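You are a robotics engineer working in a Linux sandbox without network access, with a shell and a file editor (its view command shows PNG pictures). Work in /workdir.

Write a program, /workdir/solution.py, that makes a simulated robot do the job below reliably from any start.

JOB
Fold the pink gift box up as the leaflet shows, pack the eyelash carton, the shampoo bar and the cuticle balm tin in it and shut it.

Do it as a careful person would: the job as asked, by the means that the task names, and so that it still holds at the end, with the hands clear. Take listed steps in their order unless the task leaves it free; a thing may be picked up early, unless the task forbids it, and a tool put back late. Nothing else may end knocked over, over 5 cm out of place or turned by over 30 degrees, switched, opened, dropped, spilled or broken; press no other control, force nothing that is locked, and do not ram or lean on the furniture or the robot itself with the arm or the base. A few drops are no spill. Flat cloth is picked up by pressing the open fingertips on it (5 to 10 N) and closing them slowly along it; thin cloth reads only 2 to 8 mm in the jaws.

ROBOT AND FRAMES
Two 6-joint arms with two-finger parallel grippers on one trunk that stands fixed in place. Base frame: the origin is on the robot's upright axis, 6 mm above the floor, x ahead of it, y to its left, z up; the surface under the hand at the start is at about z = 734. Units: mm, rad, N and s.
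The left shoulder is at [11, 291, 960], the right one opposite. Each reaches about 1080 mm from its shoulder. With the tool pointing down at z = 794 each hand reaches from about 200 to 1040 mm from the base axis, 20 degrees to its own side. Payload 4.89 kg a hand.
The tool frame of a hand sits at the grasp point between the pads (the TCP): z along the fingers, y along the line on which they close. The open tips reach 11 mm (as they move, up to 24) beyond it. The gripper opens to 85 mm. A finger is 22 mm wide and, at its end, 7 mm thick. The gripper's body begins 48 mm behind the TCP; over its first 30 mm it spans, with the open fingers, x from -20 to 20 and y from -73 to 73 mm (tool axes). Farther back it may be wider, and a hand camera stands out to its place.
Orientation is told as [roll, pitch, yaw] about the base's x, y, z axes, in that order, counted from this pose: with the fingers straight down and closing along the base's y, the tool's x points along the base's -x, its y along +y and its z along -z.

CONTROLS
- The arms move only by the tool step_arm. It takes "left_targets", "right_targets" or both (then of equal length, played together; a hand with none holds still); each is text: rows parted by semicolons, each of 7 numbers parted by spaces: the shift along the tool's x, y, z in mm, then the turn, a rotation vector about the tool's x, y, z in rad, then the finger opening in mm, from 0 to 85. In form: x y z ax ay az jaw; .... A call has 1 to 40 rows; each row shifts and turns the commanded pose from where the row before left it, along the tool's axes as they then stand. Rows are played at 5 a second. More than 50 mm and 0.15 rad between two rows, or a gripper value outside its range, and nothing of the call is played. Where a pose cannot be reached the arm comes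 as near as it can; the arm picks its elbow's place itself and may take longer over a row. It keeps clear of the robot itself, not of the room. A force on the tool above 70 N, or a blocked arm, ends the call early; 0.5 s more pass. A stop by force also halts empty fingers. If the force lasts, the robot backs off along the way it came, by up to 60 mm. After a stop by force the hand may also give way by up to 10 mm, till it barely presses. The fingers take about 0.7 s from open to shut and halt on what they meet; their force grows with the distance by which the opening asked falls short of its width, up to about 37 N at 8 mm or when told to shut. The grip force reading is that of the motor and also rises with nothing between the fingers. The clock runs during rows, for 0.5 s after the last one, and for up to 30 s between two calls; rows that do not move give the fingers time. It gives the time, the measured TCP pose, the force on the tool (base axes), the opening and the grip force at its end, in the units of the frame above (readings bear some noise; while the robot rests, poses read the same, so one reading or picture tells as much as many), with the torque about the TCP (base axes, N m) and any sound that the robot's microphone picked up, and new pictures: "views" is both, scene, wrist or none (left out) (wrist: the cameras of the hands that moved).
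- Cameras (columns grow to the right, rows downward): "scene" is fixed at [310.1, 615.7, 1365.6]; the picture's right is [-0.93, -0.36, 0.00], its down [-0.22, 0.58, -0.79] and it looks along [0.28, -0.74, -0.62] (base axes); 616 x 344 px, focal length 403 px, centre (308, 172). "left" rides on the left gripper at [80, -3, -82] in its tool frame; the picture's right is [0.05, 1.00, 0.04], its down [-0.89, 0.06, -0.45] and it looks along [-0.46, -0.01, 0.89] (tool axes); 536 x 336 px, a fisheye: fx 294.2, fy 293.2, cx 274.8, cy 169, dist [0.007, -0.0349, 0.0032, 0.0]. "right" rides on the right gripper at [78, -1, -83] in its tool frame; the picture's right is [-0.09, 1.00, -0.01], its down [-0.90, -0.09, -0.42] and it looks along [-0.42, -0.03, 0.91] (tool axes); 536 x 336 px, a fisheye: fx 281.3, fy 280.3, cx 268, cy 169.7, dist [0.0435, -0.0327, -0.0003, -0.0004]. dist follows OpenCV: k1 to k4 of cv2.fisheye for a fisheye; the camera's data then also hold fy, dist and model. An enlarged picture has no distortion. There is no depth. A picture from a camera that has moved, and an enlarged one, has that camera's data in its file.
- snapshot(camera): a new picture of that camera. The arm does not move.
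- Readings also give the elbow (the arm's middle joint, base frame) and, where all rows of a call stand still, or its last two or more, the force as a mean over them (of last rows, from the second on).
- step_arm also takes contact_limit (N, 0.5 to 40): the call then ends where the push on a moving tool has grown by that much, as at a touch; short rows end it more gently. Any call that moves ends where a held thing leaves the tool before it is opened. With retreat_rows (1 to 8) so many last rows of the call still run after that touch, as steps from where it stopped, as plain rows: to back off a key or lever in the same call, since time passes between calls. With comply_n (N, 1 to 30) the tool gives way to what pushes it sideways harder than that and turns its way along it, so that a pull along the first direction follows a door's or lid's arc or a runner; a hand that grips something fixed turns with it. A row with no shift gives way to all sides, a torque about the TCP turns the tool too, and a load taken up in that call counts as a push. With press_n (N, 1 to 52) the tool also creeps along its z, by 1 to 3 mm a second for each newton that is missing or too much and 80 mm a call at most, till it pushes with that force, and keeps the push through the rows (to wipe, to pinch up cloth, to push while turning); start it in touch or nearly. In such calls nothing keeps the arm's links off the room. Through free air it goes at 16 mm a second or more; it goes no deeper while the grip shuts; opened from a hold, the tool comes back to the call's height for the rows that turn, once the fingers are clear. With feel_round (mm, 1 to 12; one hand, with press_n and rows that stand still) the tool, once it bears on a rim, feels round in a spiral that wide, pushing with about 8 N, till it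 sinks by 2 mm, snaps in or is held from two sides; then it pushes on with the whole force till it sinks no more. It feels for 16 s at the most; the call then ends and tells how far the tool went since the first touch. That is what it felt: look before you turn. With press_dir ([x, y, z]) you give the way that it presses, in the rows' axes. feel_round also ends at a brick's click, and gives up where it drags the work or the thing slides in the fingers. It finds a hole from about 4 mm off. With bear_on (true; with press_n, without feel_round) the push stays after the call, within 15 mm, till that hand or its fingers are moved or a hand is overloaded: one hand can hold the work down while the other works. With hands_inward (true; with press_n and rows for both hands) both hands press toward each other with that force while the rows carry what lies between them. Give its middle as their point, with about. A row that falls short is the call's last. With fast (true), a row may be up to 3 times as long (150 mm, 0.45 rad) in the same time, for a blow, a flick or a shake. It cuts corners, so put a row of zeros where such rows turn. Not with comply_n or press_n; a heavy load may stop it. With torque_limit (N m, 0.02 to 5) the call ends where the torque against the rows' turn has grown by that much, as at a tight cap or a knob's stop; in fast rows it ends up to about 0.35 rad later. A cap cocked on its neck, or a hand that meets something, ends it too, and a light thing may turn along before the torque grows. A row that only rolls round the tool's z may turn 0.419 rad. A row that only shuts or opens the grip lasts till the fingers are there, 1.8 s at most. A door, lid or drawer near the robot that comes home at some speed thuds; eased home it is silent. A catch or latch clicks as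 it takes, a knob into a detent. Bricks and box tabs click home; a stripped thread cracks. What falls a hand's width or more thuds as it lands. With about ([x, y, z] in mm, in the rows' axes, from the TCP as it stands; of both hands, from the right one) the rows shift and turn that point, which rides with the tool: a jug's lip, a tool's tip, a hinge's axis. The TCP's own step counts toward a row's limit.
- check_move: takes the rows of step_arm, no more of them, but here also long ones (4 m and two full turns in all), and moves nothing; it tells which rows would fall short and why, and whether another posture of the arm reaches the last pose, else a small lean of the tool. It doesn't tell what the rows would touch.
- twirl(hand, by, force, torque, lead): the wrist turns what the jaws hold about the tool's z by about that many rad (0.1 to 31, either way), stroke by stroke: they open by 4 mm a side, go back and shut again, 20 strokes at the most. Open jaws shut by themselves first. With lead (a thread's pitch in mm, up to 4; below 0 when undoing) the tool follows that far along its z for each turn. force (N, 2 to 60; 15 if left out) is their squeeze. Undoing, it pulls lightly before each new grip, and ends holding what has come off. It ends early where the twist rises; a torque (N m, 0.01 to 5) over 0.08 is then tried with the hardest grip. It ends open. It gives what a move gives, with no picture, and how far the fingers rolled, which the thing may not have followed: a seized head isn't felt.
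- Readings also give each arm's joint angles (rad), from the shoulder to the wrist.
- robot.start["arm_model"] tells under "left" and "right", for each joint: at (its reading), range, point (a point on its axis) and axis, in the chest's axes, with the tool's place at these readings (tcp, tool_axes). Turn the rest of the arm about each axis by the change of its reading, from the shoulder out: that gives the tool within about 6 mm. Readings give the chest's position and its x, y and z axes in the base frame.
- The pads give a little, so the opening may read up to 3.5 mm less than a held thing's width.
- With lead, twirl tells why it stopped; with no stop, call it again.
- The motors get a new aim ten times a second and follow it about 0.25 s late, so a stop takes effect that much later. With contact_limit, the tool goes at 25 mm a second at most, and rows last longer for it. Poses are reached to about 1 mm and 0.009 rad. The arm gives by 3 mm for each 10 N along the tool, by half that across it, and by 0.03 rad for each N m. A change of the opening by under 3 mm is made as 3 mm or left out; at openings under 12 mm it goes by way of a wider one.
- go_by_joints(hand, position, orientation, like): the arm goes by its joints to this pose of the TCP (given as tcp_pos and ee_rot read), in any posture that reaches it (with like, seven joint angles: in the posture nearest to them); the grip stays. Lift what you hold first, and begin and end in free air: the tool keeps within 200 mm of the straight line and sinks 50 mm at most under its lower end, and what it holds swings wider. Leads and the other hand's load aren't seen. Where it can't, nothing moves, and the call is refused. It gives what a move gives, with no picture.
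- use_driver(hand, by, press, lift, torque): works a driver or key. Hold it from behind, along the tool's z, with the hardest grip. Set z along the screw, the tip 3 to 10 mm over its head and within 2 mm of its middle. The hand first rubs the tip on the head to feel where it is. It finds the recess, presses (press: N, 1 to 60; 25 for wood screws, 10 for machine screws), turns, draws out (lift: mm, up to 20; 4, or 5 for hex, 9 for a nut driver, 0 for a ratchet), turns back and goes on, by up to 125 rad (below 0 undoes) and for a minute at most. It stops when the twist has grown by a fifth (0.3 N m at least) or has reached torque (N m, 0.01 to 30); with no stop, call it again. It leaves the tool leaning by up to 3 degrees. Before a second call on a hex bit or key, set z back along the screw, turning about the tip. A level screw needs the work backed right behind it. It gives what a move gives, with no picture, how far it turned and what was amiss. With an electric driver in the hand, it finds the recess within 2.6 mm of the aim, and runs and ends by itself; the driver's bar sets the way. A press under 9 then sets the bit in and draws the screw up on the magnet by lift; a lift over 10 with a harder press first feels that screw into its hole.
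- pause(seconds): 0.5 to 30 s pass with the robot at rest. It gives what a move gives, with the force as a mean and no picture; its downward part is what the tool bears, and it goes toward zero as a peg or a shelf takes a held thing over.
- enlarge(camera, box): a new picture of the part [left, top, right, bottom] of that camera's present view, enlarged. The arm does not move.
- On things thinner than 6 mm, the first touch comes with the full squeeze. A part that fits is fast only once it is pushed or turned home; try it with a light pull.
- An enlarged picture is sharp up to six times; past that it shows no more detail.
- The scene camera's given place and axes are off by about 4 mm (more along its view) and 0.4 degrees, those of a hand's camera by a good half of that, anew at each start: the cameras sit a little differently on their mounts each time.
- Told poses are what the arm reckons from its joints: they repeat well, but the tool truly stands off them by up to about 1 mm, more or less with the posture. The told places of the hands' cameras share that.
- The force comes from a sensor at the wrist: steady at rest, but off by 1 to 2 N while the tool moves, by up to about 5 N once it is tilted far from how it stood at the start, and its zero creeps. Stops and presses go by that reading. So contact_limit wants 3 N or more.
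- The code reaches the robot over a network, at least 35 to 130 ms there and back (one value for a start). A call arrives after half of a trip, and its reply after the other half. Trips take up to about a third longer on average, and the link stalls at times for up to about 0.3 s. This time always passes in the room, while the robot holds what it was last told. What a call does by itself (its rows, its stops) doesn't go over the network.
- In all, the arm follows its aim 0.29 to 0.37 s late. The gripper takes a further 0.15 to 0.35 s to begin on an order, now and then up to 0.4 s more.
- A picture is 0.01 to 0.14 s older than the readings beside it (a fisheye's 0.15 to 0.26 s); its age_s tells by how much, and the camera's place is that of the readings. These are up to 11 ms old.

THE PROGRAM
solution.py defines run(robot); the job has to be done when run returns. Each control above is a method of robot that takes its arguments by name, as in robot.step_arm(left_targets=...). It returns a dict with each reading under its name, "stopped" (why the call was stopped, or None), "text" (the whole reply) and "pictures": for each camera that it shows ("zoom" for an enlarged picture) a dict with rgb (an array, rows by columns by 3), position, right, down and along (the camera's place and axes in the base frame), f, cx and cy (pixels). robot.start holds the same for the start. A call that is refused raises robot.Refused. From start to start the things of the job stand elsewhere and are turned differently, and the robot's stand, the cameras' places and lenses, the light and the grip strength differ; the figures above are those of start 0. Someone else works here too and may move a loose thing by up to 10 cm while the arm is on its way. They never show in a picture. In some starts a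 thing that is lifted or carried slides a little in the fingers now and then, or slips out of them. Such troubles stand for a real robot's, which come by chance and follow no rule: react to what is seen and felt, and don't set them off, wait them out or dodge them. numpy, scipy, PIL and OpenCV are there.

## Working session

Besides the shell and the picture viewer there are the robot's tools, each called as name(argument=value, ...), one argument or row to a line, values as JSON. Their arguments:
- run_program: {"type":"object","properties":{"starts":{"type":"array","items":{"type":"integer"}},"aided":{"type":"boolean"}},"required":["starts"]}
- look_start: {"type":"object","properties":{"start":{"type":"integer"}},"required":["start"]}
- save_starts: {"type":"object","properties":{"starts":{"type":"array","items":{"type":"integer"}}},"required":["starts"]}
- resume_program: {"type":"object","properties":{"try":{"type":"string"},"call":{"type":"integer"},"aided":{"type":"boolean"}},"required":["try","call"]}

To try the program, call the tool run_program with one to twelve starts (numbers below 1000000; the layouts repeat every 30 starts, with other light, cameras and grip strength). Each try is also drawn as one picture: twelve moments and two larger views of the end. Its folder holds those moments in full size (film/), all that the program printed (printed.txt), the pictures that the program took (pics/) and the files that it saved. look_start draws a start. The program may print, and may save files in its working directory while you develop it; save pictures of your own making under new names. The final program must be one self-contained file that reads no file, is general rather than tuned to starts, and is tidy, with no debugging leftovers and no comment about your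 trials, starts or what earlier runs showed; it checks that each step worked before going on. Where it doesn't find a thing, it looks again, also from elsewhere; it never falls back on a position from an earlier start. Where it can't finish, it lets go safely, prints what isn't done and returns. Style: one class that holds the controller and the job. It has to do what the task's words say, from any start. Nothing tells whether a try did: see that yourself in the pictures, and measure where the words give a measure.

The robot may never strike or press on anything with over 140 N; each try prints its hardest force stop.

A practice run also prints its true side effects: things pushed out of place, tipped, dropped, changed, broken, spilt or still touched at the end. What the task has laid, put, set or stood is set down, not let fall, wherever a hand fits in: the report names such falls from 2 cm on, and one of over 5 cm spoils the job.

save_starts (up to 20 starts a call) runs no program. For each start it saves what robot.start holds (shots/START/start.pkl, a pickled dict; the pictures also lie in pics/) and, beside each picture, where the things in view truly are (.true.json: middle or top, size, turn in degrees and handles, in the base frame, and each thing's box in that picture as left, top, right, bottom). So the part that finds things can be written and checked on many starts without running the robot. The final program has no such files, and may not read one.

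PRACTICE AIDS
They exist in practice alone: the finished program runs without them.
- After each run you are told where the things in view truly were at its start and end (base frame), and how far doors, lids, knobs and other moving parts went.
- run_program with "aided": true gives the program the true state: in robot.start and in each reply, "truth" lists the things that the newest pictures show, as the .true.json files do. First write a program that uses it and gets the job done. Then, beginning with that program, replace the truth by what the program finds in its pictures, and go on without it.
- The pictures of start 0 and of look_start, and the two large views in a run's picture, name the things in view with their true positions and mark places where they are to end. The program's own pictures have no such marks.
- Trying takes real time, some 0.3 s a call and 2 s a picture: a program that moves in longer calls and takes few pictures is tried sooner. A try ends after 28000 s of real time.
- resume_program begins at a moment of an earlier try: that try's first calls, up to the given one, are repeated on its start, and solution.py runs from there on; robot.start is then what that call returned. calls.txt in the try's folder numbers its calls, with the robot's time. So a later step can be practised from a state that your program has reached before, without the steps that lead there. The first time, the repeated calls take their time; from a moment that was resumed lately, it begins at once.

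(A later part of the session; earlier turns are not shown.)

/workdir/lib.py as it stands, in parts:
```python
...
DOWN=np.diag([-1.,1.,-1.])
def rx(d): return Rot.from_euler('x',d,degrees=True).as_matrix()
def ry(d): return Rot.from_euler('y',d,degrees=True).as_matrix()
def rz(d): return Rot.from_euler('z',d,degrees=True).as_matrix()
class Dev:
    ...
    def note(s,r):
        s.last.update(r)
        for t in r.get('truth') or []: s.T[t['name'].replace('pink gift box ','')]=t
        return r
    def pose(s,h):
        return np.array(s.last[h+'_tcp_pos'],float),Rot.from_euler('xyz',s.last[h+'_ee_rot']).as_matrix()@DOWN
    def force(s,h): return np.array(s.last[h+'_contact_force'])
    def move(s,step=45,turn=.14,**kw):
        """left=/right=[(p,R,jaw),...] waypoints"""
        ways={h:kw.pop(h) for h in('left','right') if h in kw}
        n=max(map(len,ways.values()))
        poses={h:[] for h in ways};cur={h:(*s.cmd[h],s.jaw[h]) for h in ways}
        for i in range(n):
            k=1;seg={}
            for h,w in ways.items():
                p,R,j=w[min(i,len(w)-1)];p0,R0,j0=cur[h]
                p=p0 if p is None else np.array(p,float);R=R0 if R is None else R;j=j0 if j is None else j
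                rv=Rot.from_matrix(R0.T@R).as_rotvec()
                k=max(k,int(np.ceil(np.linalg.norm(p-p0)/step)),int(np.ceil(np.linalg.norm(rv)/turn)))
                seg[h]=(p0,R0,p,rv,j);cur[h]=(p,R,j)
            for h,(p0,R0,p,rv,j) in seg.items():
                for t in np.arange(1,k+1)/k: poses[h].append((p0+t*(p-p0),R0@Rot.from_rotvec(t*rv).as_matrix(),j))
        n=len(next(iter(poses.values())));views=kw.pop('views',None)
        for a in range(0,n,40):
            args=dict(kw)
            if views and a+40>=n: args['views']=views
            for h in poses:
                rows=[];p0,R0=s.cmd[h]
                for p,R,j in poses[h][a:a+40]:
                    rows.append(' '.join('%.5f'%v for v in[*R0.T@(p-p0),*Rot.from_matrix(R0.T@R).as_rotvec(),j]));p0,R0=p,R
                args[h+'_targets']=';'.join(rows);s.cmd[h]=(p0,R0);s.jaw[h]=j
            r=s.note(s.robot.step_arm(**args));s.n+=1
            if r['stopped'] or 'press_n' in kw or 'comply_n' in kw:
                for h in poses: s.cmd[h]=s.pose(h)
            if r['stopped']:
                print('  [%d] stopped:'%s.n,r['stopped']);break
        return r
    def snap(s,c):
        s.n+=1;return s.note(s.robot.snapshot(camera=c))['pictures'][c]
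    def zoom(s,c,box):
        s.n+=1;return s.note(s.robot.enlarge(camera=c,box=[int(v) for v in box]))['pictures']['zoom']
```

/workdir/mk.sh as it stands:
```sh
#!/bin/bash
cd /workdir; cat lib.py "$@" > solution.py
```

View /workdir/pics/m.png

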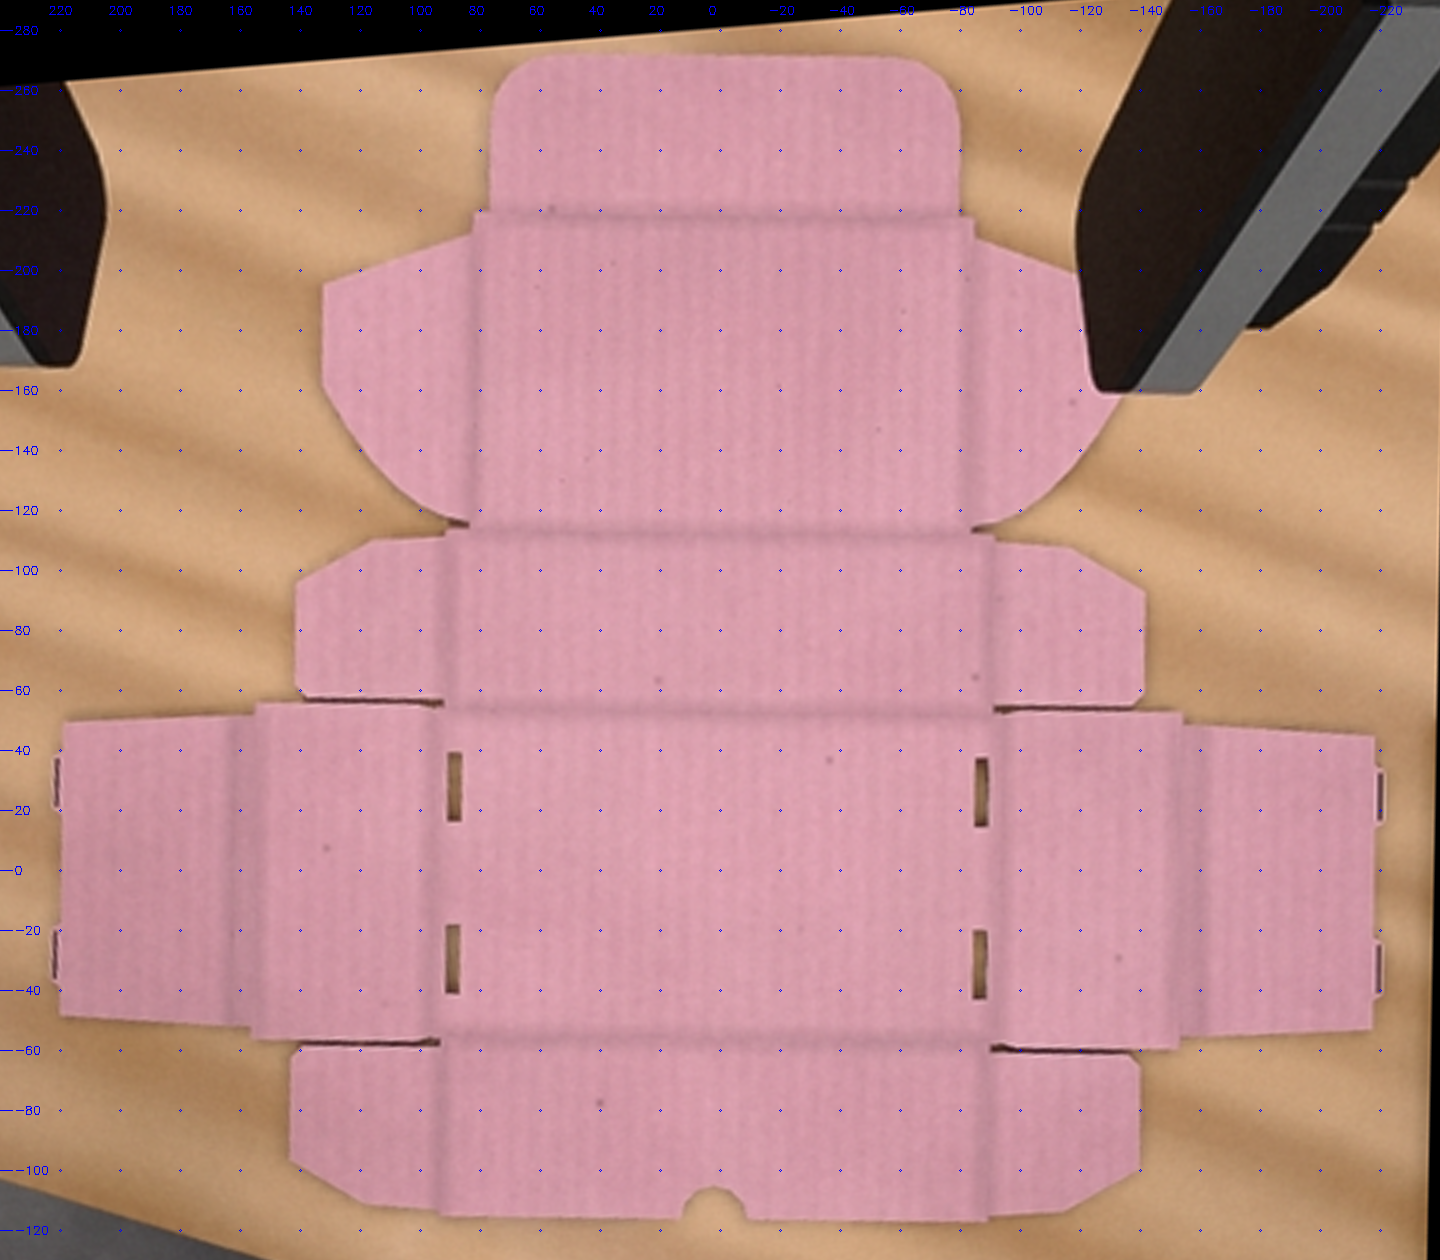

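```bash
cd /workdir && cat >> lib.py <<'E'
    def frame(s):
        b=s.T['pink gift box'];s.o=np.array([*b['centre'][:2],b['foot_top_z'][0]],float);s.B=rz(b['yaw']+90)
    def W(s,p,R,jaw=0,tip=(0,0,24)):
        """tool point `tip` at box-frame p with box-frame orientation R"""
        Rw=s.B@R
        return s.o+s.B@np.array(p,float)-Rw@np.array(tip,float),Rw,jaw
    def tip(s,h,tip=(0,0,24)):
        p,R=s.pose(h);return s.B.T@(p+R@np.array(tip,float)-s.o)
    def st(s,tag='',cam='scene'):
        r=s.note(s.robot.snapshot(camera=cam)) if cam else {'truth':[]}
        s.n+=bool(cam)
        ab=lambda n:''.join(w[0] for w in n.replace('pink gift box ','').split())
        b=s.T['pink gift box']
        print('[%d]'%s.n,tag,' '.join('%s=%.0f'%(ab(t['name']),t['now']) for t in r['truth'] if abs(t.get('now',0))>1),'| box',s.B.T@(np.array(b['centre'])-s.o),b['yaw'],b['tilt'],*['%s %s F%s'%(h[0],s.tip(h),s.B.T@s.force(h)) for h in('left','right')])
E
python3 - <<'E'
s=open('/workdir/lib.py').read()
s=s.replace("""            if r['stopped'] or 'press_n'""","""            odd=[l for l in r['text'].split('\\n') if ':' not in l[:28] and 'allow a turn' not in l and l!=r['stopped'] or 'sound' in l]
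            if odd: print('  [%d]'%s.n,odd)
            if r['stopped'] or 'short by' in r['text'] or 'press_n'""").replace("r['stopped']);break","r['stopped'][:90]);break")
open('/workdir/lib.py','w').write(s)
E
cat > e2.py <<'E'
def run(robot):
    d=Dev(robot);d.frame();W=d.W
    RH=rx(35)@DOWN
    RL=rx(-15)@rz(-90)@DOWN
    d.move(left=[W([-125,50,150],RL)],right=[W([25,-60,150],RH)])
    d.move(left=[W([-130,50,15],RL)],right=[W([25,-60,15],RH)])
    d.move(right=[W([25,-60,-5],RH)],step=2,contact_limit=4);d.st('hold',None)
    d.move(right=[(d.cmd['right'][0]-[0,0,3],None,0)])
    d.move(left=[W([-130,50,-5],RL)],step=2,contact_limit=4);d.st('table',None)
    z=d.tip('left')[2]+.4
    def arc(a,r): return W([-54-7-r*np.cos(np.radians(a)),50,z+r*np.sin(np.radians(a))],RL)
    for r in(63,61,60,59):
        d.move(left=[arc(0,r)],step=3);d.st('r%d'%r,None)
    for a in(5,10,20,30,45,60):
        d.move(left=[arc(b,59) for b in (a-4,a-2,a)],step=3);d.st('a%d'%a)
    d.zoom('scene',[260,140,480,280])
    def push(a,r=45): return W([-54-r*np.cos(np.radians(a))-8.5,50,2+r*np.sin(np.radians(a))],RL)
    d.move(left=[W([-130,50,20],RL)],step=8);d.st('rel')
    for a in(90,120,150):
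        d.move(left=[W([-130,50,10],RL)]+[push(b) for b in range(10,a+1,10)],step=10);d.st('a%d'%a)
        d.move(left=[push(b) for b in range(a,9,-10)]+[W([-130,50,10],RL)],step=10);d.st('rel')
    robot.pause(seconds=20);d.st('later')
E
./mk.sh e2.py
```

```text
(no output)
```

run_program(
  starts=[10],
  aided=true,
)

```text
start 10: the program ran to its end; ended at 70 s after 38 calls; force stops 0; side effects: gift box is still touched; picture: runs/004_start10/film.png
truly, at the start (base frame, mm): pink gift box middle [668.0, 1.0, 742.0], turned -84.0 degrees; eyelash carton middle [547.0, -307.0, 754.0], turned -86.0 degrees; pink gift box inside top [672.0, 2.0, 743.0], turned -84.0 degrees; shampoo bar middle [642.0, -318.0, 756.0], turned -88.0 degrees; cuticle balm tin middle [708.0, -327.0, 756.0], turned 59.0 degrees; gift goods board middle [640.0, -314.0, 744.0], turned 95.0 degrees; pink gift box left wall top middle [653.0, 156.0, 742.0], turned to 0.0 degrees (shut 90.0, open 0.0); pink gift box left inner wall middle [650.0, 189.0, 742.0], turned to 0.0 degrees (shut 90.0, open 0.0); pink gift box left outer wall middle [656.0, 124.0, 742.0], turned to -0.0 degrees (shut 90.0, open 0.0); pink gift box left front ear middle [575.0, 106.0, 742.0], turned to -0.0 degrees (shut 90.0, open 0.0); pink gift box left back ear middle [739.0, 122.0, 742.0], turned to 0.0 degrees (shut 90.0, open 0.0); pink gift box left lid wing middle [823.0, 120.0, 742.0], turned to 0.0 degrees (shut 90.0, open 0.0); pink gift box front wall middle [585.0, -7.0, 742.0], turned to 0.0 degrees (shut 90.0, open 0.0); pink gift box right inner wall middle [686.0, -186.0, 742.0], turned to 0.0 degrees (shut 90.0, open 0.0); pink gift box back wall middle [751.0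, 9.0, 742.0], turned to -0.0 degrees (shut 90.0, open 0.0); pink gift box right wall top middle [683.0, -154.0, 742.0], turned to 0.0 degrees (shut 90.0, open 0.0)
truly, at the end (base frame, mm): pink gift box middle [668.0, 1.0, 742.0], turned -84.0 degrees; eyelash carton middle [547.0, -307.0, 754.0], turned -86.0 degrees; pink gift box inside top [672.0, 2.0, 743.0], turned -84.0 degrees; shampoo bar middle [642.0, -318.0, 756.0], turned -88.0 degrees; cuticle balm tin middle [708.0, -327.0, 756.0], turned 59.0 degrees; pink gift box right outer wall middle [680.0, -121.0, 742.0], turned to 0.0 degrees (shut 90.0, open 0.0); pink gift box right back ear middle [761.0, -104.0, 742.0], turned to 0.0 degrees (shut 90.0, open 0.0); pink gift box front wall middle [585.0, -7.0, 742.0], turned to -0.0 degrees (shut 90.0, open 0.0); pink gift box left front ear middle [575.0, 106.0, 742.0], turned to -0.0 degrees (shut 90.0, open 0.0); pink gift box right wall top middle [683.0, -154.0, 742.0], turned to -0.0 degrees (shut 90.0, open 0.0); pink gift box back wall middle [751.0, 9.0, 742.0], turned to -0.0 degrees (shut 90.0, open 0.0); pink gift box right front ear middle [597.0, -120.0, 742.0], turned to 0.0 degrees (shut 90.0, open 0.0); pink gift box right inner wall middle [686.0, -186.0, 742.0], turned to 0.0 degrees (shut 90.0, open 0.0); pink gift box right lid wing middle [843.0, -86.0, 742.0], turned to 0.0 degrees (shut 90.0, open 0.0); pink gift box left outer wall middle [656.0, 124.0, 742.0], turned to -0.0 degrees (shut 90.0, open 0.0); pink gift box lid middle [833.0, 17.0, 742.0], turned to 0.0 degrees (shut 90.0, open 0.0)
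truly, parts that move: pink gift box left wall top turns from 90 (shut) to 0 (open) degrees: 0 at the start, 0 to 0 on the way, 0 at the end; pink gift box left inner wall turns from 90 (shut) to 0 (open) degrees: 0 at the start, 0 to 0 on the way, 0 at the end; pink gift box left outer wall turns from 90 (shut) to 0 (open) degrees: -0 at the start, -0 to -0 on the way, -0 at the end; pink gift box left front ear turns from 90 (shut) to 0 (open) degrees: -0 at the start, -0 to -0 on the way, -0 at the end; pink gift box left back ear turns from 90 (shut) to 0 (open) degrees: 0 at the start, 0 to 0 on the way, 0 at the end; pink gift box left lid wing turns from 90 (shut) to 0 (open) degrees: 0 at the start, 0 to 0 on the way, 0 at the end; pink gift box front wall turns from 90 (shut) to 0 (open) degrees: 0 at the start, 0 to 0 on the way, -0 at the end; pink gift box right inner wall turns from 90 (shut) to 0 (open) degrees: 0 at the start, 0 to 0 on the way, 0 at the end
pped: stopped in row 8 (right hand): the force on the tool changed by as much as was asked; the 
[3] hold  | box [0. 0. 2.] -84.0 0 l [-129.9   49.8   15.1] F[ 1.  -0.4  0.4] r [ 24.5 -59.9   5.3] F[0.6 0.  2.4]
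  [5] stopped: stopped in row 8 (left hand): the force on the tool changed by as much as was asked; the c
[5] table  | box [0. 0. 2.] -84.0 0 l [-130.2   49.8    3.2] F[ 1.  -0.4  0.8] r [ 24.5 -59.7   5.1] F[0.6 0.1 2.2]
[6] r63  | box [0. 0. 2.] -84.0 0 l [-124.2   49.8    3.1] F[1.  0.2 0.3] r [ 24.5 -59.7   5.1] F[0.5 0.4 2.2]
[7] r61  | box [0. 0. 2.] -84.0 0 l [-121.8   50.3    3.2] F[ 0.5 -0.1  0.1] r [ 24.5 -59.7   5.1] F[0.2 0.5 2.2]
[8] r60  | box [0. 0. 2.] -84.0 0 l [-120.9   50.1    3.2] F[ 0.9 -0.4  0.2] r [ 24.5 -59.7   5.1] F[0.5 0.1 2.1]
[9] r59  | box [0. 0. 2.] -84.0 0 l [-119.9   50.1    3.3] F[0.6 0.2 0.4] r [ 24.5 -59.7   5.1] F[0.3 0.7 2.5]
[11] a5  | box [0. 0. 2.] -84.0 0 l [-120.1   50.1    8.6] F[ 0.9 -0.3 -0.2] r [ 24.5 -59.7   5.1] F[0.4 0.4 2.2]
[13] a10  | box [0. 0. 2.] -84.0 0 l [-119.2   49.9   13.3] F[ 0.9 -0.1 -0.1] r [ 24.5 -59.7   5.1] F[0.1 0.4 2.1]
[15] a20  | box [0. 0. 2.] -84.0 0 l [-116.5   50.3   23.8] F[ 1.1 -0.2 -0.8] r [ 24.5 -59.7   5.1] F[0.3 0.2 2.5]
[17] a30  | box [0. 0. 2.] -84.0 0 l [-111.9   49.4   32.9] F[ 0.8 -0.4 -0.5] r [ 24.5 -59.7   5.1] F[0.1 0.1 2.3]
[19] a45  | box [0. 0. 2.] -84.0 0 l [-102.7   49.3   45.3] F[ 0.9  0.2 -0.2] r [ 24.5 -59.7   5.1] F[ 0.1 -0.1  2.4]
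[21] a60  | box [0. 0. 2.] -84.0 0 l [-90.2  49.8  54.8] F[ 1.  -0.3 -0.1] r [ 24.4 -59.8   5.1] F[0.1 0.2 2.6]
[24] rel  | box [0. 0. 2.] -84.0 0 l [-129.6   49.5   19.3] F[ 1.7 -0.1  0.8] r [ 24.4 -59.8   5.1] F[ 0.4 -0.2  2. ]
[26] a90  | box [0. 0. 2.] -84.0 0 l [-61.7  49.3  46.4] F[0.6 0.1 0.4] r [ 24.6 -59.9   5.2] F[-0.  -0.1  2.1]
[28] rel  | box [0. 0. 2.] -84.0 0 l [-129.4   49.9    9. ] F[ 1.7 -0.1  0.4] r [ 24.6 -59.9   5.1] F[0.4 0.3 2.2]
[30] a120  | box [0. 0. 2.] -84.0 0 l [-39.8  49.7  40.3] F[ 0.4 -0.2  0.5] r [ 24.6 -59.9   5.1] F[0.  0.2 2.1]
[32] rel  | box [0. 0. 2.] -84.0 0 l [-129.2   49.9    9.5] F[1.3 0.1 0.1] r [ 24.6 -59.9   5.1] F[ 1.  -0.3  1.7]
[34] a150  | box [0. 0. 2.] -84.0 0 l [-22.9  49.5  24.1] F[ 0.9 -0.6  0.6] r [ 24.6 -59.9   5.1] F[ 0.1 -0.4  2.5]
[36] rel  | box [0. 0. 2.] -84.0 0 l [-129.2   49.3    9.1] F[ 1.3 -0.2  0.4] r [ 24.6 -59.9   5.2] F[ 0.3 -0.1  2.2]
[37] later  | box [0. 0. 2.] -84.0 0 l [-129.2   49.3    9.1] F[ 1.3 -0.2  0.4] r [ 24.6 -59.9   5.2] F[ 0.3 -0.1  2.2]
```

```bash
cd /workdir && python3 - <<'E'
s=open('/workdir/lib.py').read()
s=s.replace("for h in poses: s.cmd[h]=s.pose(h)","for h in (s.cmd if r['stopped'] else poses): s.cmd[h]=s.pose(h)")
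open('/workdir/lib.py','w').write(s)
E
cat > e2.py <<'E'
def run(robot):
    d=Dev(robot);d.frame();W=d.W
    RH=rx(35)@DOWN
    RL=rz(-90)@DOWN
    d.move(left=[W([-125,60,150],RL)],right=[W([25,-60,150],RH)])
    d.move(left=[W([-130,60,15],RL)],right=[W([25,-60,15],RH)])
    d.move(left=[W([-130,60,-5],RL)],step=2,contact_limit=4);d.st('table',None)
    d.move(right=[W([25,-60,-5],RH)],step=2,contact_limit=4);d.st('hold',None)
    d.move(right=[(d.cmd['right'][0]-[0,0,4],None,0)]);d.st('hold',None)
    z=d.tip('left')[2]+.4
    def arc(a,r): return W([-54-7-r*np.cos(np.radians(a)),60,z+r*np.sin(np.radians(a))],RL)
    for r in range(61,50,-1):
        d.move(left=[arc(0,r)],step=3);d.st('r%d'%r,None)
        if d.force('left')[0]<-3: break
    for a in(5,10,20,30,45,60):
        d.move(left=[arc(b,r) for b in (a-4,a-2,a)],step=3);d.st('a%d'%a)
    def push(a,r=45): return W([-54-r*np.cos(np.radians(a))-8.5,60,2+r*np.sin(np.radians(a))],RL)
    d.move(left=[W([-130,60,20],RL)],step=8);d.st('rel')
    for a in(90,120,150):
        d.move(left=[W([-130,60,6],RL)]+[push(b) for b in range(10,a+1,10)],step=10);d.st('a%d'%a)
        d.move(left=[push(b) for b in range(a,9,-10)]+[W([-130,60,10],RL)],step=10);d.st('rel')
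    robot.pause(seconds=20);d.st('later')
E
./mk.sh e2.py
```

```text
(no output)
```

run_program(
  starts=[10],
  aided=true,
)

```text
start 10: the program ran to its end; ended at 74 s after 42 calls; force stops 0; side effects: gift box is still touched; picture: runs/005_start10/film.png
truly, at the start (base frame, mm): pink gift box middle [668.0, 1.0, 742.0], turned -84.0 degrees; eyelash carton middle [547.0, -307.0, 754.0], turned -86.0 degrees; pink gift box inside top [672.0, 2.0, 743.0], turned -84.0 degrees; shampoo bar middle [642.0, -318.0, 756.0], turned -88.0 degrees; cuticle balm tin middle [708.0, -327.0, 756.0], turned 59.0 degrees; gift goods board middle [640.0, -314.0, 744.0], turned 95.0 degrees; pink gift box left wall top middle [653.0, 156.0, 742.0], turned to 0.0 degrees (shut 90.0, open 0.0); pink gift box left inner wall middle [650.0, 189.0, 742.0], turned to 0.0 degrees (shut 90.0, open 0.0); pink gift box left outer wall middle [656.0, 124.0, 742.0], turned to -0.0 degrees (shut 90.0, open 0.0); pink gift box left front ear middle [575.0, 106.0, 742.0], turned to -0.0 degrees (shut 90.0, open 0.0); pink gift box left back ear middle [739.0, 122.0, 742.0], turned to 0.0 degrees (shut 90.0, open 0.0); pink gift box left lid wing middle [823.0, 120.0, 742.0], turned to 0.0 degrees (shut 90.0, open 0.0); pink gift box front wall middle [585.0, -7.0, 742.0], turned to 0.0 degrees (shut 90.0, open 0.0); pink gift box right inner wall middle [686.0, -186.0, 742.0], turned to 0.0 degrees (shut 90.0, open 0.0); pink gift box back wall middle [751.0, 9.0, 742.0], turned to -0.0 degrees (shut 90.0, open 0.0); pink gift box right wall top middle [683.0, -154.0, 742.0], turned to 0.0 degrees (shut 90.0, open 0.0)
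truly, at the end (base frame, mm): pink gift box middle [668.0, 2.0, 742.0], turned -84.0 degrees; eyelash carton middle [547.0, -307.0, 754.0], turned -86.0 degrees; pink gift box inside top [672.0, 2.0, 743.0], turned -84.0 degrees; shampoo bar middle [642.0, -318.0, 756.0], turned -88.0 degrees; cuticle balm tin middle [708.0, -327.0, 756.0], turned 59.0 degrees; pink gift box right outer wall middle [680.0, -121.0, 742.0], turned to 0.0 degrees (shut 90.0, open 0.0); pink gift box right back ear middle [761.0, -103.0, 742.0], turned to 0.0 degrees (shut 90.0, open 0.0); pink gift box left front ear middle [576.0, 107.0, 742.0], turned to 0.0 degrees (shut 90.0, open 0.0); pink gift box front wall middle [586.0, -7.0, 742.0], turned to -0.0 degrees (shut 90.0, open 0.0); pink gift box right wall top middle [684.0, -154.0, 742.0], turned to -0.0 degrees (shut 90.0, open 0.0); pink gift box back wall middle [752.0, 10.0, 742.0], turned to 0.0 degrees (shut 90.0, open 0.0); pink gift box right front ear middle [598.0, -120.0, 742.0], turned to 0.0 degrees (shut 90.0, open 0.0); pink gift box right inner wall middle [687.0, -186.0, 742.0], turned to -0.0 degrees (shut 90.0, open 0.0); pink gift box right lid wing middle [844.0, -85.0, 742.0], turned to 0.0 degrees (shut 90.0, open 0.0); pink gift box left outer wall middle [656.0, 124.0, 742.0], turned to -0.0 degrees (shut 90.0, open 0.0); pink gift box lid middle [833.0, 18.0, 742.0], turned to -0.0 degrees (shut 90.0, open 0.0)
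truly, parts that move: pink gift box left wall top turns from 90 (shut) to 0 (open) degrees: 0 at the start, 0 to 0 on the way, -0 at the end; pink gift box left inner wall turns from 90 (shut) to 0 (open) degrees: 0 at the start, 0 to 0 on the way, 0 at the end; pink gift box left outer wall turns from 90 (shut) to 0 (open) degrees: -0 at the start, -0 to -0 on the way, -0 at the end; pink gift box left front ear turns from 90 (shut) to 0 (open) degrees: -0 at the start, -0 to -0 on the way, 0 at the end; pink gift box left back ear turns from 90 (shut) to 0 (open) degrees: 0 at the start, 0 to 0 on the way, 0 at the end; pink gift box left lid wing turns from 90 (shut) to 0 (open) degrees: 0 at the start, 0 to 0 on the way, 0 at the end; pink gift box front wall turns from 90 (shut) to 0 (open) degrees: 0 at the start, 0 to 0 on the way, -0 at the end; pink gift box right inner wall turns from 90 (shut) to 0 (open) degrees: 0 at the start, 0 to 0 on the way, -0 at the end
4   4.5] F[-1.8 -2.   8.8]
[8] r59  | box [0. 0. 2.] -84.0 0 l [-120.5   60.4    0.9] F[-0.3  0.2  0. ] r [ 24.2 -60.4   4.5] F[-2.  -2.2  8.5]
[9] r58  | box [0. 0. 2.] -84.0 0 l [-119.7   60.     1.1] F[-0.7  0.3 -0.2] r [ 24.2 -60.4   4.5] F[-1.7 -1.9  8.4]
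[10] r57  | box [0. 0. 2.] -84.0 0 l [-119.    59.9    1.2] F[-0.5  0.6  0.3] r [ 24.2 -60.4   4.5] F[-1.9 -1.8  8.5]
[11] r56  | box [0. 0. 2.] -84.0 0 l [-117.8   59.6    1.7] F[-1.8  0.6  3.3] r [ 24.3 -60.4   4.6] F[-2.1 -2.4  8.4]
[12] r55  | box [0. 0. 2.] -84.0 0 l [-117.    59.7    2.5] F[-2.5 -0.6  4. ] r [ 24.3 -60.4   4.6] F[-1.3 -1.9  8.2]
[13] r54  | box [0. 0. 2.] -84.0 0 l [-116.5   59.9    2.8] F[-2.9  1.2  5.1] r [ 24.3 -60.4   4.6] F[-1.6 -2.   8.5]
[14] r53  | box [0. 0. 2.] -84.0 0 l [-115.4   59.9    2.7] F[-3.2 -0.9  5.1] r [ 24.3 -60.4   4.6] F[-1.2 -1.8  8.7]
[16] a5  | box [0. 0. 2.] -84.0 0 l [-114.2   59.7    4.8] F[-0.4  0.2 -0.5] r [ 24.3 -60.4   4.6] F[-1.8 -1.8  8.8]
[18] a10  | box [0. 0. 2.] -84.0 0 l [-113.5   59.8    9.5] F[-0.   0.5 -0.6] r [ 24.3 -60.4   4.6] F[-1.9 -1.7  8.7]
[20] a20  | box [0. 0. 2.] -84.0 0 l [-111.    59.9   19.3] F[-0.3  0.3 -0.4] r [ 24.3 -60.3   4.6] F[-1.7 -1.9  8.5]
[22] a30  | box [0. 0. 2.] -84.0 0 l [-107.2   59.9   27.2] F[-0.1  0.  -0.3] r [ 24.3 -60.3   4.6] F[-1.6 -1.9  8.8]
[24] a45  | box [0. 0. 2.] -84.0 0 l [-99.2  59.8  38.5] F[-0.6  0.4  0. ] r [ 24.3 -60.3   4.6] F[-1.9 -1.9  8.9]
[26] a60  | box [0. 0. 2.] -84.0 0 l [-87.6  59.7  47.3] F[-0.7  0.5  0.3] r [ 24.3 -60.3   4.6] F[-1.7 -2.   8.6]
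[28] rel  | box [0. 0. 2.] -84.0 0 l [-130.6   60.2   20. ] F[0.3 0.3 0.3] r [ 24.3 -60.3   4.6] F[-1.2 -1.7  8.7]
[30] a90  | box [0. 0. 2.] -84.0 0 l [-63.3  59.5  47.6] F[-0.6  0.3 -0.1] r [ 24.4 -60.3   4.5] F[-1.8 -1.6  9.1]
[32] rel  | box [0.1 1.  2. ] -84.0 0 l [-130.2   59.9   10.8] F[0.1 0.1 0.2] r [ 24.4 -60.3   4.6] F[-0.9 -1.7  7.9]
[34] a120  | box [0.1 1.  2. ] -84.0 0 l [-40.8  60.   41.8] F[-0.8 -0.   0.4] r [ 24.4 -60.2   4.6] F[-1.4 -1.5  8.8]
[36] rel  | box [0.1 1.  2. ] -84.0 0 l [-130.    60.2   10.9] F[0.3 0.2 0. ] r [ 24.4 -60.2   4.6] F[-1.4 -1.4  8.4]
[38] a150  | box [0.1 1.  2. ] -84.0 0 l [-23.8  59.7  25.7] F[-0.5  0.2  0.5] r [ 24.4 -60.2   4.6] F[-1.2 -1.5  8.6]
[40] rel  | box [0.1 1.  2. ] -84.0 0 l [-130.4   60.2   10.8] F[ 0.1  0.4 -0.1] r [ 24.4 -60.2   4.5] F[-1.  -1.7  8.7]
[41] later  | box [0.1 1.  2. ] -84.0 0 l [-130.4   60.2   10.8] F[ 0.1  0.4 -0.1] r [ 24.4 -60.2   4.5] F[-1.  -1.7  8.7]
```

```bash
cd /workdir && cat >> lib.py <<'E'
def tipz(w):
    s0=np.sin(np.radians(-5.9));s1=s0+w/2/57.15
    return 24+57.15*(np.sqrt(1-s1*s1)-np.sqrt(1-s0*s0))
E
cat > e2.py <<'E'
def run(robot):
    d=Dev(robot);d.frame();W=d.W
    RH=rx(35)@DOWN
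    RL=ry(-10)@rz(-90)@DOWN   # tool y = +X
    J=40;tp=(0,-J/2,tipz(J))
    L=lambda p:W(p,RL,J,tp)
    d.move(left=[L([-125,60,150])],right=[W([25,-60,150],RH)])
    d.move(left=[L([-122,60,15])],right=[W([25,-60,15],RH)])
    d.move(left=[L([-122,60,-5])],step=2,contact_limit=4);print(d.tip('left',tp))
    z=d.tip('left',tp)[2]
    d.move(right=[W([25,-60,-5],RH)],step=2,contact_limit=4)
    d.move(right=[(d.cmd['right'][0]-[0,0,5],None,0)]);d.st('hold',None)
    def arc(a,r): return L([-54-r*np.cos(np.radians(a)),60,z+r*np.sin(np.radians(a))])
    for r in range(61,50,-1):
        d.move(left=[arc(0,r)],step=3);print(r,d.tip('left',tp),d.force('left'),d.last['left_gripper_width'])
        if d.force('left')[0]<-4: break
    for a in(5,10,20,30,45,60):
        d.move(left=[arc(b,r) for b in (a-4,a-2,a)],step=3);d.st('a%d'%a)
    def push(a,r=45): return W([-54-r*np.cos(np.radians(a))-7,60,2+r*np.sin(np.radians(a))],RL)
    d.move(left=[L([-120,60,60])],step=8);d.st('rel')
    d.move(left=[W([-130,60,60],RL)]*5)
    for a in(90,120,150):
        d.move(left=[W([-130,60,6],RL)]+[push(b) for b in range(10,a+1,10)],step=10);d.st('a%d'%a)
        d.move(left=[push(b) for b in range(a,9,-10)]+[W([-130,60,10],RL)],step=10);d.st('rel')
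    robot.pause(seconds=20);d.st('later')
E
./mk.sh e2.py
```

```text
(no output)
```

run_program(
  starts=[10],
  aided=true,
)

```text
start 10: the program ran to its end; ended at 78 s after 45 calls; force stops 0; side effects: gift box is still touched; picture: runs/006_start10/film.png
truly, at the start (base frame, mm): pink gift box middle [668.0, 1.0, 742.0], turned -84.0 degrees; eyelash carton middle [547.0, -307.0, 754.0], turned -86.0 degrees; pink gift box inside top [672.0, 2.0, 743.0], turned -84.0 degrees; shampoo bar middle [642.0, -318.0, 756.0], turned -88.0 degrees; cuticle balm tin middle [708.0, -327.0, 756.0], turned 59.0 degrees; gift goods board middle [640.0, -314.0, 744.0], turned 95.0 degrees; pink gift box left wall top middle [653.0, 156.0, 742.0], turned to 0.0 degrees (shut 90.0, open 0.0); pink gift box left inner wall middle [650.0, 189.0, 742.0], turned to 0.0 degrees (shut 90.0, open 0.0); pink gift box left outer wall middle [656.0, 124.0, 742.0], turned to -0.0 degrees (shut 90.0, open 0.0); pink gift box left front ear middle [575.0, 106.0, 742.0], turned to -0.0 degrees (shut 90.0, open 0.0); pink gift box left back ear middle [739.0, 122.0, 742.0], turned to 0.0 degrees (shut 90.0, open 0.0); pink gift box left lid wing middle [823.0, 120.0, 742.0], turned to 0.0 degrees (shut 90.0, open 0.0); pink gift box front wall middle [585.0, -7.0, 742.0], turned to 0.0 degrees (shut 90.0, open 0.0); pink gift box right inner wall middle [686.0, -186.0, 742.0], turned to 0.0 degrees (shut 90.0, open 0.0); pink gift box back wall middle [751.0, 9.0, 742.0], turned to -0.0 degrees (shut 90.0, open 0.0); pink gift box right wall top middle [683.0, -154.0, 742.0], turned to 0.0 degrees (shut 90.0, open 0.0)
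truly, at the end (base frame, mm): pink gift box middle [669.0, 1.0, 742.0], turned -85.0 degrees; eyelash carton middle [547.0, -307.0, 754.0], turned -86.0 degrees; pink gift box inside top [673.0, 2.0, 743.0], turned -85.0 degrees; shampoo bar middle [642.0, -318.0, 756.0], turned -88.0 degrees; cuticle balm tin middle [708.0, -327.0, 756.0], turned 59.0 degrees; pink gift box right outer wall middle [681.0, -121.0, 742.0], turned to 0.0 degrees (shut 90.0, open 0.0); pink gift box right back ear middle [761.0, -104.0, 742.0], turned to 0.0 degrees (shut 90.0, open 0.0); pink gift box left front ear middle [577.0, 107.0, 742.0], turned to 0.0 degrees (shut 90.0, open 0.0); pink gift box front wall middle [586.0, -6.0, 742.0], turned to -0.0 degrees (shut 90.0, open 0.0); pink gift box right wall top middle [684.0, -154.0, 742.0], turned to -0.0 degrees (shut 90.0, open 0.0); pink gift box back wall middle [752.0, 9.0, 742.0], turned to 0.0 degrees (shut 90.0, open 0.0); pink gift box right front ear middle [598.0, -119.0, 742.0], turned to 0.0 degrees (shut 90.0, open 0.0); pink gift box right inner wall middle [687.0, -186.0, 742.0], turned to -0.0 degrees (shut 90.0, open 0.0); pink gift box right lid wing middle [844.0, -86.0, 742.0], turned to 0.0 degrees (shut 90.0, open 0.0); pink gift box left outer wall middle [658.0, 124.0, 742.0], turned to -0.0 degrees (shut 90.0, open 0.0); pink gift box lid middle [834.0, 17.0, 742.0], turned to -0.0 degrees (shut 90.0, open 0.0)
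truly, parts that move: pink gift box left wall top turns from 90 (shut) to 0 (open) degrees: 0 at the start, 0 to 0 on the way, -0 at the end; pink gift box left inner wall turns from 90 (shut) to 0 (open) degrees: 0 at the start, 0 to 0 on the way, 0 at the end; pink gift box left outer wall turns from 90 (shut) to 0 (open) degrees: -0 at the start, -0 to -0 on the way, -0 at the end; pink gift box left front ear turns from 90 (shut) to 0 (open) degrees: -0 at the start, -0 to -0 on the way, 0 at the end; pink gift box left back ear turns from 90 (shut) to 0 (open) degrees: 0 at the start, 0 to 0 on the way, 0 at the end; pink gift box left lid wing turns from 90 (shut) to 0 (open) degrees: 0 at the start, 0 to 0 on the way, 0 at the end; pink gift box front wall turns from 90 (shut) to 0 (open) degrees: 0 at the start, 0 to 0 on the way, -0 at the end; pink gift box right inner wall turns from 90 (shut) to 0 (open) degrees: 0 at the start, 0 to 0 on the way, -0 at the end
h as was asked; the c
[-121.7   59.9    1.3]
  [4] stopped: stopped in row 7 (right hand): the force on the tool changed by as much as was asked; the 
[5] hold  | box [0. 0. 2.] -84.0 0 l [-102.    60.     3.4] F[ 0.1 -0.2  0.5] r [ 25.4 -59.7   4.5] F[-2.  -0.2  9.5]
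61 [-115.6   60.5    1.2] [ 0.3 -0.2  0.4] 40.0
60 [-114.9   60.     1.5] [-0.1 -0.1  0.5] 40.0
59 [-113.7   59.7    1.6] [ 0.  -0.2  0.3] 40.0
58 [-112.7   59.6    1.2] [-0.8 -0.2  1.6] 40.0
57 [-111.7   60.3    1.2] [-1.5  0.3 -0.5] 40.0
56 [-111.1   60.2    1.3] [-1.9  0.2  0.2] 40.0
55 [-109.2   59.7    3.2] [-2.   0.4  3.5] 40.0
54 [-108.3   59.7    3.4] [-2.2  0.5  4. ] 40.5
53 [-107.4   59.6    3.6] [-2.5 -1.3  3.8] 40.5
52 [-106.7   59.5    3.2] [-3.4 -1.2  5.4] 40.5
51 [-105.7   59.8    3.5] [-3.2 -1.2  5.6] 40.5
[18] a5  | box [ 1.  -0.1  2. ] -85.0 0 l [-84.7  60.1   7.3] F[ 0.2 -0.2 -0.1] r [ 26.  -59.9   4.5] F[ 0.8 -0.1  9. ]
[20] a10  | box [ 1.  -0.1  2. ] -85.0 0 l [-85.   60.1  11.8] F[ 0.7 -0.1 -0.4] r [ 26.  -59.9   4.5] F[0.8 0.1 8.8]
[22] a20  | box [ 1.  -0.1  2. ] -85.0 0 l [-82.4  59.9  20.4] F[ 0.7 -0.5 -0.1] r [ 26.  -59.9   4.6] F[ 1.1 -0.   9.2]
[24] a30  | box [ 1.  -0.1  2. ] -85.0 0 l [-78.7  60.1  28.8] F[ 0.4 -0.1 -0.2] r [ 26.  -59.9   4.5] F[ 0.9 -0.1  8.9]
[26] a45  | box [ 1.  -0.1  2. ] -85.0 0 l [-70.5  60.   38.9] F[ 0.4 -0.3 -0.2] r [ 26.  -59.9   4.5] F[ 0.8 -0.1  8.8]
[28] a60  | box [ 1.  -0.1  2. ] -85.0 0 l [-60.2  60.4  47. ] F[ 0.1 -0.2 -0.1] r [ 26.  -59.9   4.6] F[ 1.1 -0.   8.7]
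[30] rel  | box [ 1.  -0.1  2. ] -85.0 0 l [-100.3   60.6   61.9] F[ 1.  -0.4 -0.4] r [ 26.  -59.9   4.6] F[ 0.8 -0.4  8.8]
[33] a90  | box [ 1.  -0.1  2. ] -85.0 0 l [-61.9  59.9  46.3] F[ 0.  -0.5  0. ] r [ 26.  -59.9   4.6] F[ 0.6 -0.1  9. ]
[35] rel  | box [ 1.  -0.1  2. ] -85.0 0 l [-130.6   60.3    9.2] F[ 0.7 -0.6  0.4] r [ 26.  -59.9   4.6] F[ 1.3 -0.2  8.5]
[37] a120  | box [ 1.  -0.1  2. ] -85.0 0 l [-39.1  60.6  40.8] F[-0.  -0.4  0.4] r [ 26.  -59.9   4.5] F[ 0.6 -0.2  9. ]
[39] rel  | box [ 1.  -0.1  2. ] -85.0 0 l [-130.8   60.2    9.5] F[ 1.2 -0.4  0.2] r [ 26.  -59.9   4.6] F[ 0.8 -0.1  8.3]
[41] a150  | box [ 1.  -0.1  2. ] -85.0 0 l [-23.3  60.5  23.7] F[ 0.  -0.5  0.5] r [ 26.  -59.9   4.5] F[ 0.3 -0.2  8.9]
[43] rel  | box [ 1.  -0.1  2. ] -85.0 0 l [-130.7   60.4    9.4] F[0.8 0.  0.2] r [ 26.  -59.9   4.5] F[ 0.8 -0.4  8.8]
[44] later  | box [ 1.  -0.1  2. ] -85.0 0 l [-130.7   60.4    9.4] F[0.8 0.  0.2] r [ 26.  -59.9   4.5] F[ 0.8 -0.4  8.8]
```

```bash
cd /workdir && cat >> lib.py <<'E'
def mf(d,h,t=1.):
    r=d.note(d.robot.pause(seconds=t));d.n+=1
    return d.B.T@np.array(r.get(h+'_mean force',r[h+'_contact_force']))
E
cat > e2.py <<'E'
def run(robot):
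    np.set_printoptions(precision=2)
    d=Dev(robot);d.frame();W=d.W
    RH=rx(35)@DOWN
    d.move(right=[W([25,-60,150],RH),W([25,-60,15],RH)])
    for name,RL,J,tp in[('side',DOWN,20,(-11,0,tipz(20))),('pad',ry(-3)@rz(-90)@DOWN,84,(0,-42,tipz(84)))]:
        L=lambda p:W(p,RL,J,tp)
        d.move(left=[L([-125,60,100]),L([-122,60,12])])
        d.move(left=[L([-122,60,-5])],step=2,contact_limit=4);print(name,d.tip('left',tp))
        z=d.tip('left',tp)[2]
        d.move(right=[W([25,-60,0],RH)])
        def arc(a,r): return L([-54-r*np.cos(np.radians(a)),60,z+r*np.sin(np.radians(a))])
        for r in np.arange(60.5,57.4,-.5):
            d.move(left=[arc(0,r)],step=3);print(r,d.tip('left',tp),mf(d,'left'))
        for a in(3,6,10,20,30,45,60):
            d.move(left=[arc(b,r) for b in (a-2,a-1,a)],step=3);d.snap('scene');print(a,d.T['front wall']['now'],d.tip('left',tp),mf(d,'left'))
            if a>5 and d.T['front wall']['now']<1:break
        else: break
    def push(a,r=45): return W([-54-r*np.cos(np.radians(a))-11,60,2+r*np.sin(np.radians(a))],DOWN)
    d.move(left=[L([-120,60,60])],step=8);d.st('rel')
    if d.T['front wall']['now']<5:return
    RL=DOWN
    d.move(left=[W([-130,60,60],RL)]*5)
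    for a in(90,120,150):
        d.move(left=[W([-130,60,6],RL)]+[push(b) for b in range(10,a+1,10)],step=10);d.st('a%d'%a)
        d.move(left=[push(b) for b in range(a,9,-10)]+[W([-130,60,10],RL)],step=10);d.st('rel')
    robot.pause(seconds=20);d.st('later')
E
./mk.sh e2.py
```

```text
(no output)
```

run_program(
  starts=[10],
  aided=true,
)

```text
start 10: the program ran to its end; ended at 51 s after 41 calls; force stops 0; side effects: gift box is still touched; picture: runs/007_start10/film.png
truly, at the start (base frame, mm): pink gift box middle [668.0, 1.0, 742.0], turned -84.0 degrees; eyelash carton middle [547.0, -307.0, 754.0], turned -86.0 degrees; pink gift box inside top [672.0, 2.0, 743.0], turned -84.0 degrees; shampoo bar middle [642.0, -318.0, 756.0], turned -88.0 degrees; cuticle balm tin middle [708.0, -327.0, 756.0], turned 59.0 degrees; gift goods board middle [640.0, -314.0, 744.0], turned 95.0 degrees; pink gift box left wall top middle [653.0, 156.0, 742.0], turned to 0.0 degrees (shut 90.0, open 0.0); pink gift box left inner wall middle [650.0, 189.0, 742.0], turned to 0.0 degrees (shut 90.0, open 0.0); pink gift box left outer wall middle [656.0, 124.0, 742.0], turned to -0.0 degrees (shut 90.0, open 0.0); pink gift box left front ear middle [575.0, 106.0, 742.0], turned to -0.0 degrees (shut 90.0, open 0.0); pink gift box left back ear middle [739.0, 122.0, 742.0], turned to 0.0 degrees (shut 90.0, open 0.0); pink gift box left lid wing middle [823.0, 120.0, 742.0], turned to 0.0 degrees (shut 90.0, open 0.0); pink gift box front wall middle [585.0, -7.0, 742.0], turned to 0.0 degrees (shut 90.0, open 0.0); pink gift box right inner wall middle [686.0, -186.0, 742.0], turned to 0.0 degrees (shut 90.0, open 0.0); pink gift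 box back wall middle [751.0, 9.0, 742.0], turned to -0.0 degrees (shut 90.0, open 0.0); pink gift box right wall top middle [683.0, -154.0, 742.0], turned to 0.0 degrees (shut 90.0, open 0.0)
truly, at the end (base frame, mm): pink gift box middle [669.0, 1.0, 742.0], turned -85.0 degrees; eyelash carton middle [547.0, -307.0, 754.0], turned -86.0 degrees; pink gift box inside top [673.0, 2.0, 743.0], turned -85.0 degrees; shampoo bar middle [642.0, -318.0, 756.0], turned -88.0 degrees; cuticle balm tin middle [708.0, -327.0, 756.0], turned 59.0 degrees; pink gift box right outer wall middle [680.0, -121.0, 742.0], turned to 0.0 degrees (shut 90.0, open 0.0); pink gift box right back ear middle [761.0, -104.0, 742.0], turned to 0.0 degrees (shut 90.0, open 0.0); pink gift box right wall top middle [683.0, -154.0, 742.0], turned to -0.0 degrees (shut 90.0, open 0.0); pink gift box back wall middle [752.0, 9.0, 742.0], turned to 0.0 degrees (shut 90.0, open 0.0); pink gift box left front ear middle [576.0, 107.0, 743.0], turned to 0.0 degrees (shut 90.0, open 0.0); pink gift box front wall middle [586.0, -6.0, 743.0], turned to 1.4 degrees (shut 90.0, open 0.0); pink gift box right front ear middle [598.0, -119.0, 743.0], turned to -0.0 degrees (shut 90.0, open 0.0); pink gift box right inner wall middle [686.0, -186.0, 742.0], turned to -0.0 degrees (shut 90.0, open 0.0); pink gift box right lid wing middle [844.0, -86.0, 742.0], turned to 0.0 degrees (shut 90.0, open 0.0); pink gift box lid middle [834.0, 17.0, 742.0], turned to -0.0 degrees (shut 90.0, open 0.0); pink gift box left outer wall middle [657.0, 124.0, 742.0], turned to -0.0 degrees (shut 90.0, open 0.0)
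truly, parts that move: pink gift box left wall top turns from 90 (shut) to 0 (open) degrees: 0 at the start, 0 to 0 on the way, -0 at the end; pink gift box left inner wall turns from 90 (shut) to 0 (open) degrees: 0 at the start, 0 to 0 on the way, 0 at the end; pink gift box left outer wall turns from 90 (shut) to 0 (open) degrees: -0 at the start, -0 to -0 on the way, -0 at the end; pink gift box left front ear turns from 90 (shut) to 0 (open) degrees: -0 at the start, -0 to -0 on the way, 0 at the end; pink gift box left back ear turns from 90 (shut) to 0 (open) degrees: 0 at the start, 0 to 0 on the way, 0 at the end; pink gift box left lid wing turns from 90 (shut) to 0 (open) degrees: 0 at the start, 0 to 0 on the way, 0 at the end; pink gift box front wall turns from 90 (shut) to 0 (open) degrees: 0 at the start, 0 to 1.5 on the way, 1.4 at the end; pink gift box right inner wall turns from 90 (shut) to 0 (open) degrees: 0 at the start, 0 to 0 on the way, -0 at the end
  [3] stopped: stopped in row 8 (left hand): the force on the tool changed by as much as was asked; the c
side [-122.26   60.03    0.35]
60.5 [-115.04   59.88    0.75] [-0.49 -0.26 -0.17]
60.0 [-114.56   59.58    0.15] [-0.74 -0.21  0.88]
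59.5 [-113.67   59.53    0.55] [-0.47 -0.15  0.12]
59.0 [-113.62   59.53    0.57] [-0.47 -0.16  0.12]
58.5 [-112.64   60.73    0.65] [-0.16 -0.02  0.2 ]
58.0 [-112.6    60.63    0.67] [-0.17 -0.    0.2 ]
57.5 [-112.25   60.57    0.75] [-2.05  0.71  0.17]
3 1.5 [-111.67   60.3     2.75] [-1.77  1.09 -0.54]
6 1.4 [-111.74   60.24    6.47] [-0.18  0.06 -0.09]
10 1.4 [-110.61   59.91   10.75] [-0.28 -0.07  0.27]
20 1.4 [-108.51   60.3    20.27] [-0.42 -0.11 -0.14]
30 1.4 [-103.88   60.81   28.55] [-0.35 -0.18  0.17]
45 1.4 [-95.21  60.1   40.85] [-0.43  0.08  0.13]
60 1.4 [-83.5   60.48  49.55] [-0.39  0.14 -0.08]
[41] rel fw=1 | box [ 0.99 -0.1   2.  ] -85.0 0 l [-131.88   60.27   60.4 ] F[0.21 0.08 0.1 ] r [ 25.73 -59.87   4.48] F[-0.93 -0.2  10.3 ]
```

```bash
cd /workdir && cat > e2.py <<'E'
def run(robot):
    np.set_printoptions(precision=2)
    d=Dev(robot);d.frame();W=d.W
    RH=rx(35)@DOWN
    d.move(right=[W([35,10,150],RH),W([35,10,15],RH)],left=[W([-130,60,150],DOWN)])
    Y=25
    for name,RL,J,tp in[('side',DOWN,10,(-11,0,tipz(10))),('pad',ry(-3)@rz(-90)@DOWN,84,(0,-42,tipz(84)))]:
        L=lambda p:W(p,RL,J,tp)
        d.move(left=[L([-125,Y,100]),L([-122,Y,12])])
        d.move(left=[L([-122,Y,-5])],step=2,contact_limit=4);print(name,d.tip('left',tp))
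        z=d.tip('left',tp)[2]
        d.move(right=[W([35,10,-3],RH)])
        def arc(a,r): return L([-54-r*np.cos(np.radians(a)),Y,z+r*np.sin(np.radians(a))])
        for r in np.arange(59,53,-.7):
            d.move(left=[arc(0,r)],step=3);f=mf(d,'left');print(r,d.tip('left',tp),f)
            if f[0]<-4:break
        for a in(2,4,6,10,20,30,45,60):
            d.move(left=[arc(b,r) for b in (a-1,a)],step=3);d.snap('scene');print(a,d.T['front wall']['now'],d.tip('left',tp),mf(d,'left'))
            if a>9 and d.T['front wall']['now']<4:break
        else: break
    def push(a,r=45): return W([-54-r*np.cos(np.radians(a))-11,Y,2+r*np.sin(np.radians(a))],RL)
    d.move(left=[L([-120,Y,60])],step=8);d.st('rel')
    if d.T['front wall']['now']<5:return
    RL=rx(-25)@DOWN;Y=50
    d.move(left=[W([-130,Y,60],RL)]*5)
    for a in(90,120,150):
        d.move(left=[W([-130,Y,6],RL)]+[push(b) for b in range(10,a+1,10)],step=10);d.st('a%d'%a)
        d.move(left=[push(b) for b in range(a,9,-10)]+[W([-130,Y,10],RL)],step=10);d.st('rel')
    robot.pause(seconds=20);d.st('later')
E
./mk.sh e2.py
```

```text
(no output)
```

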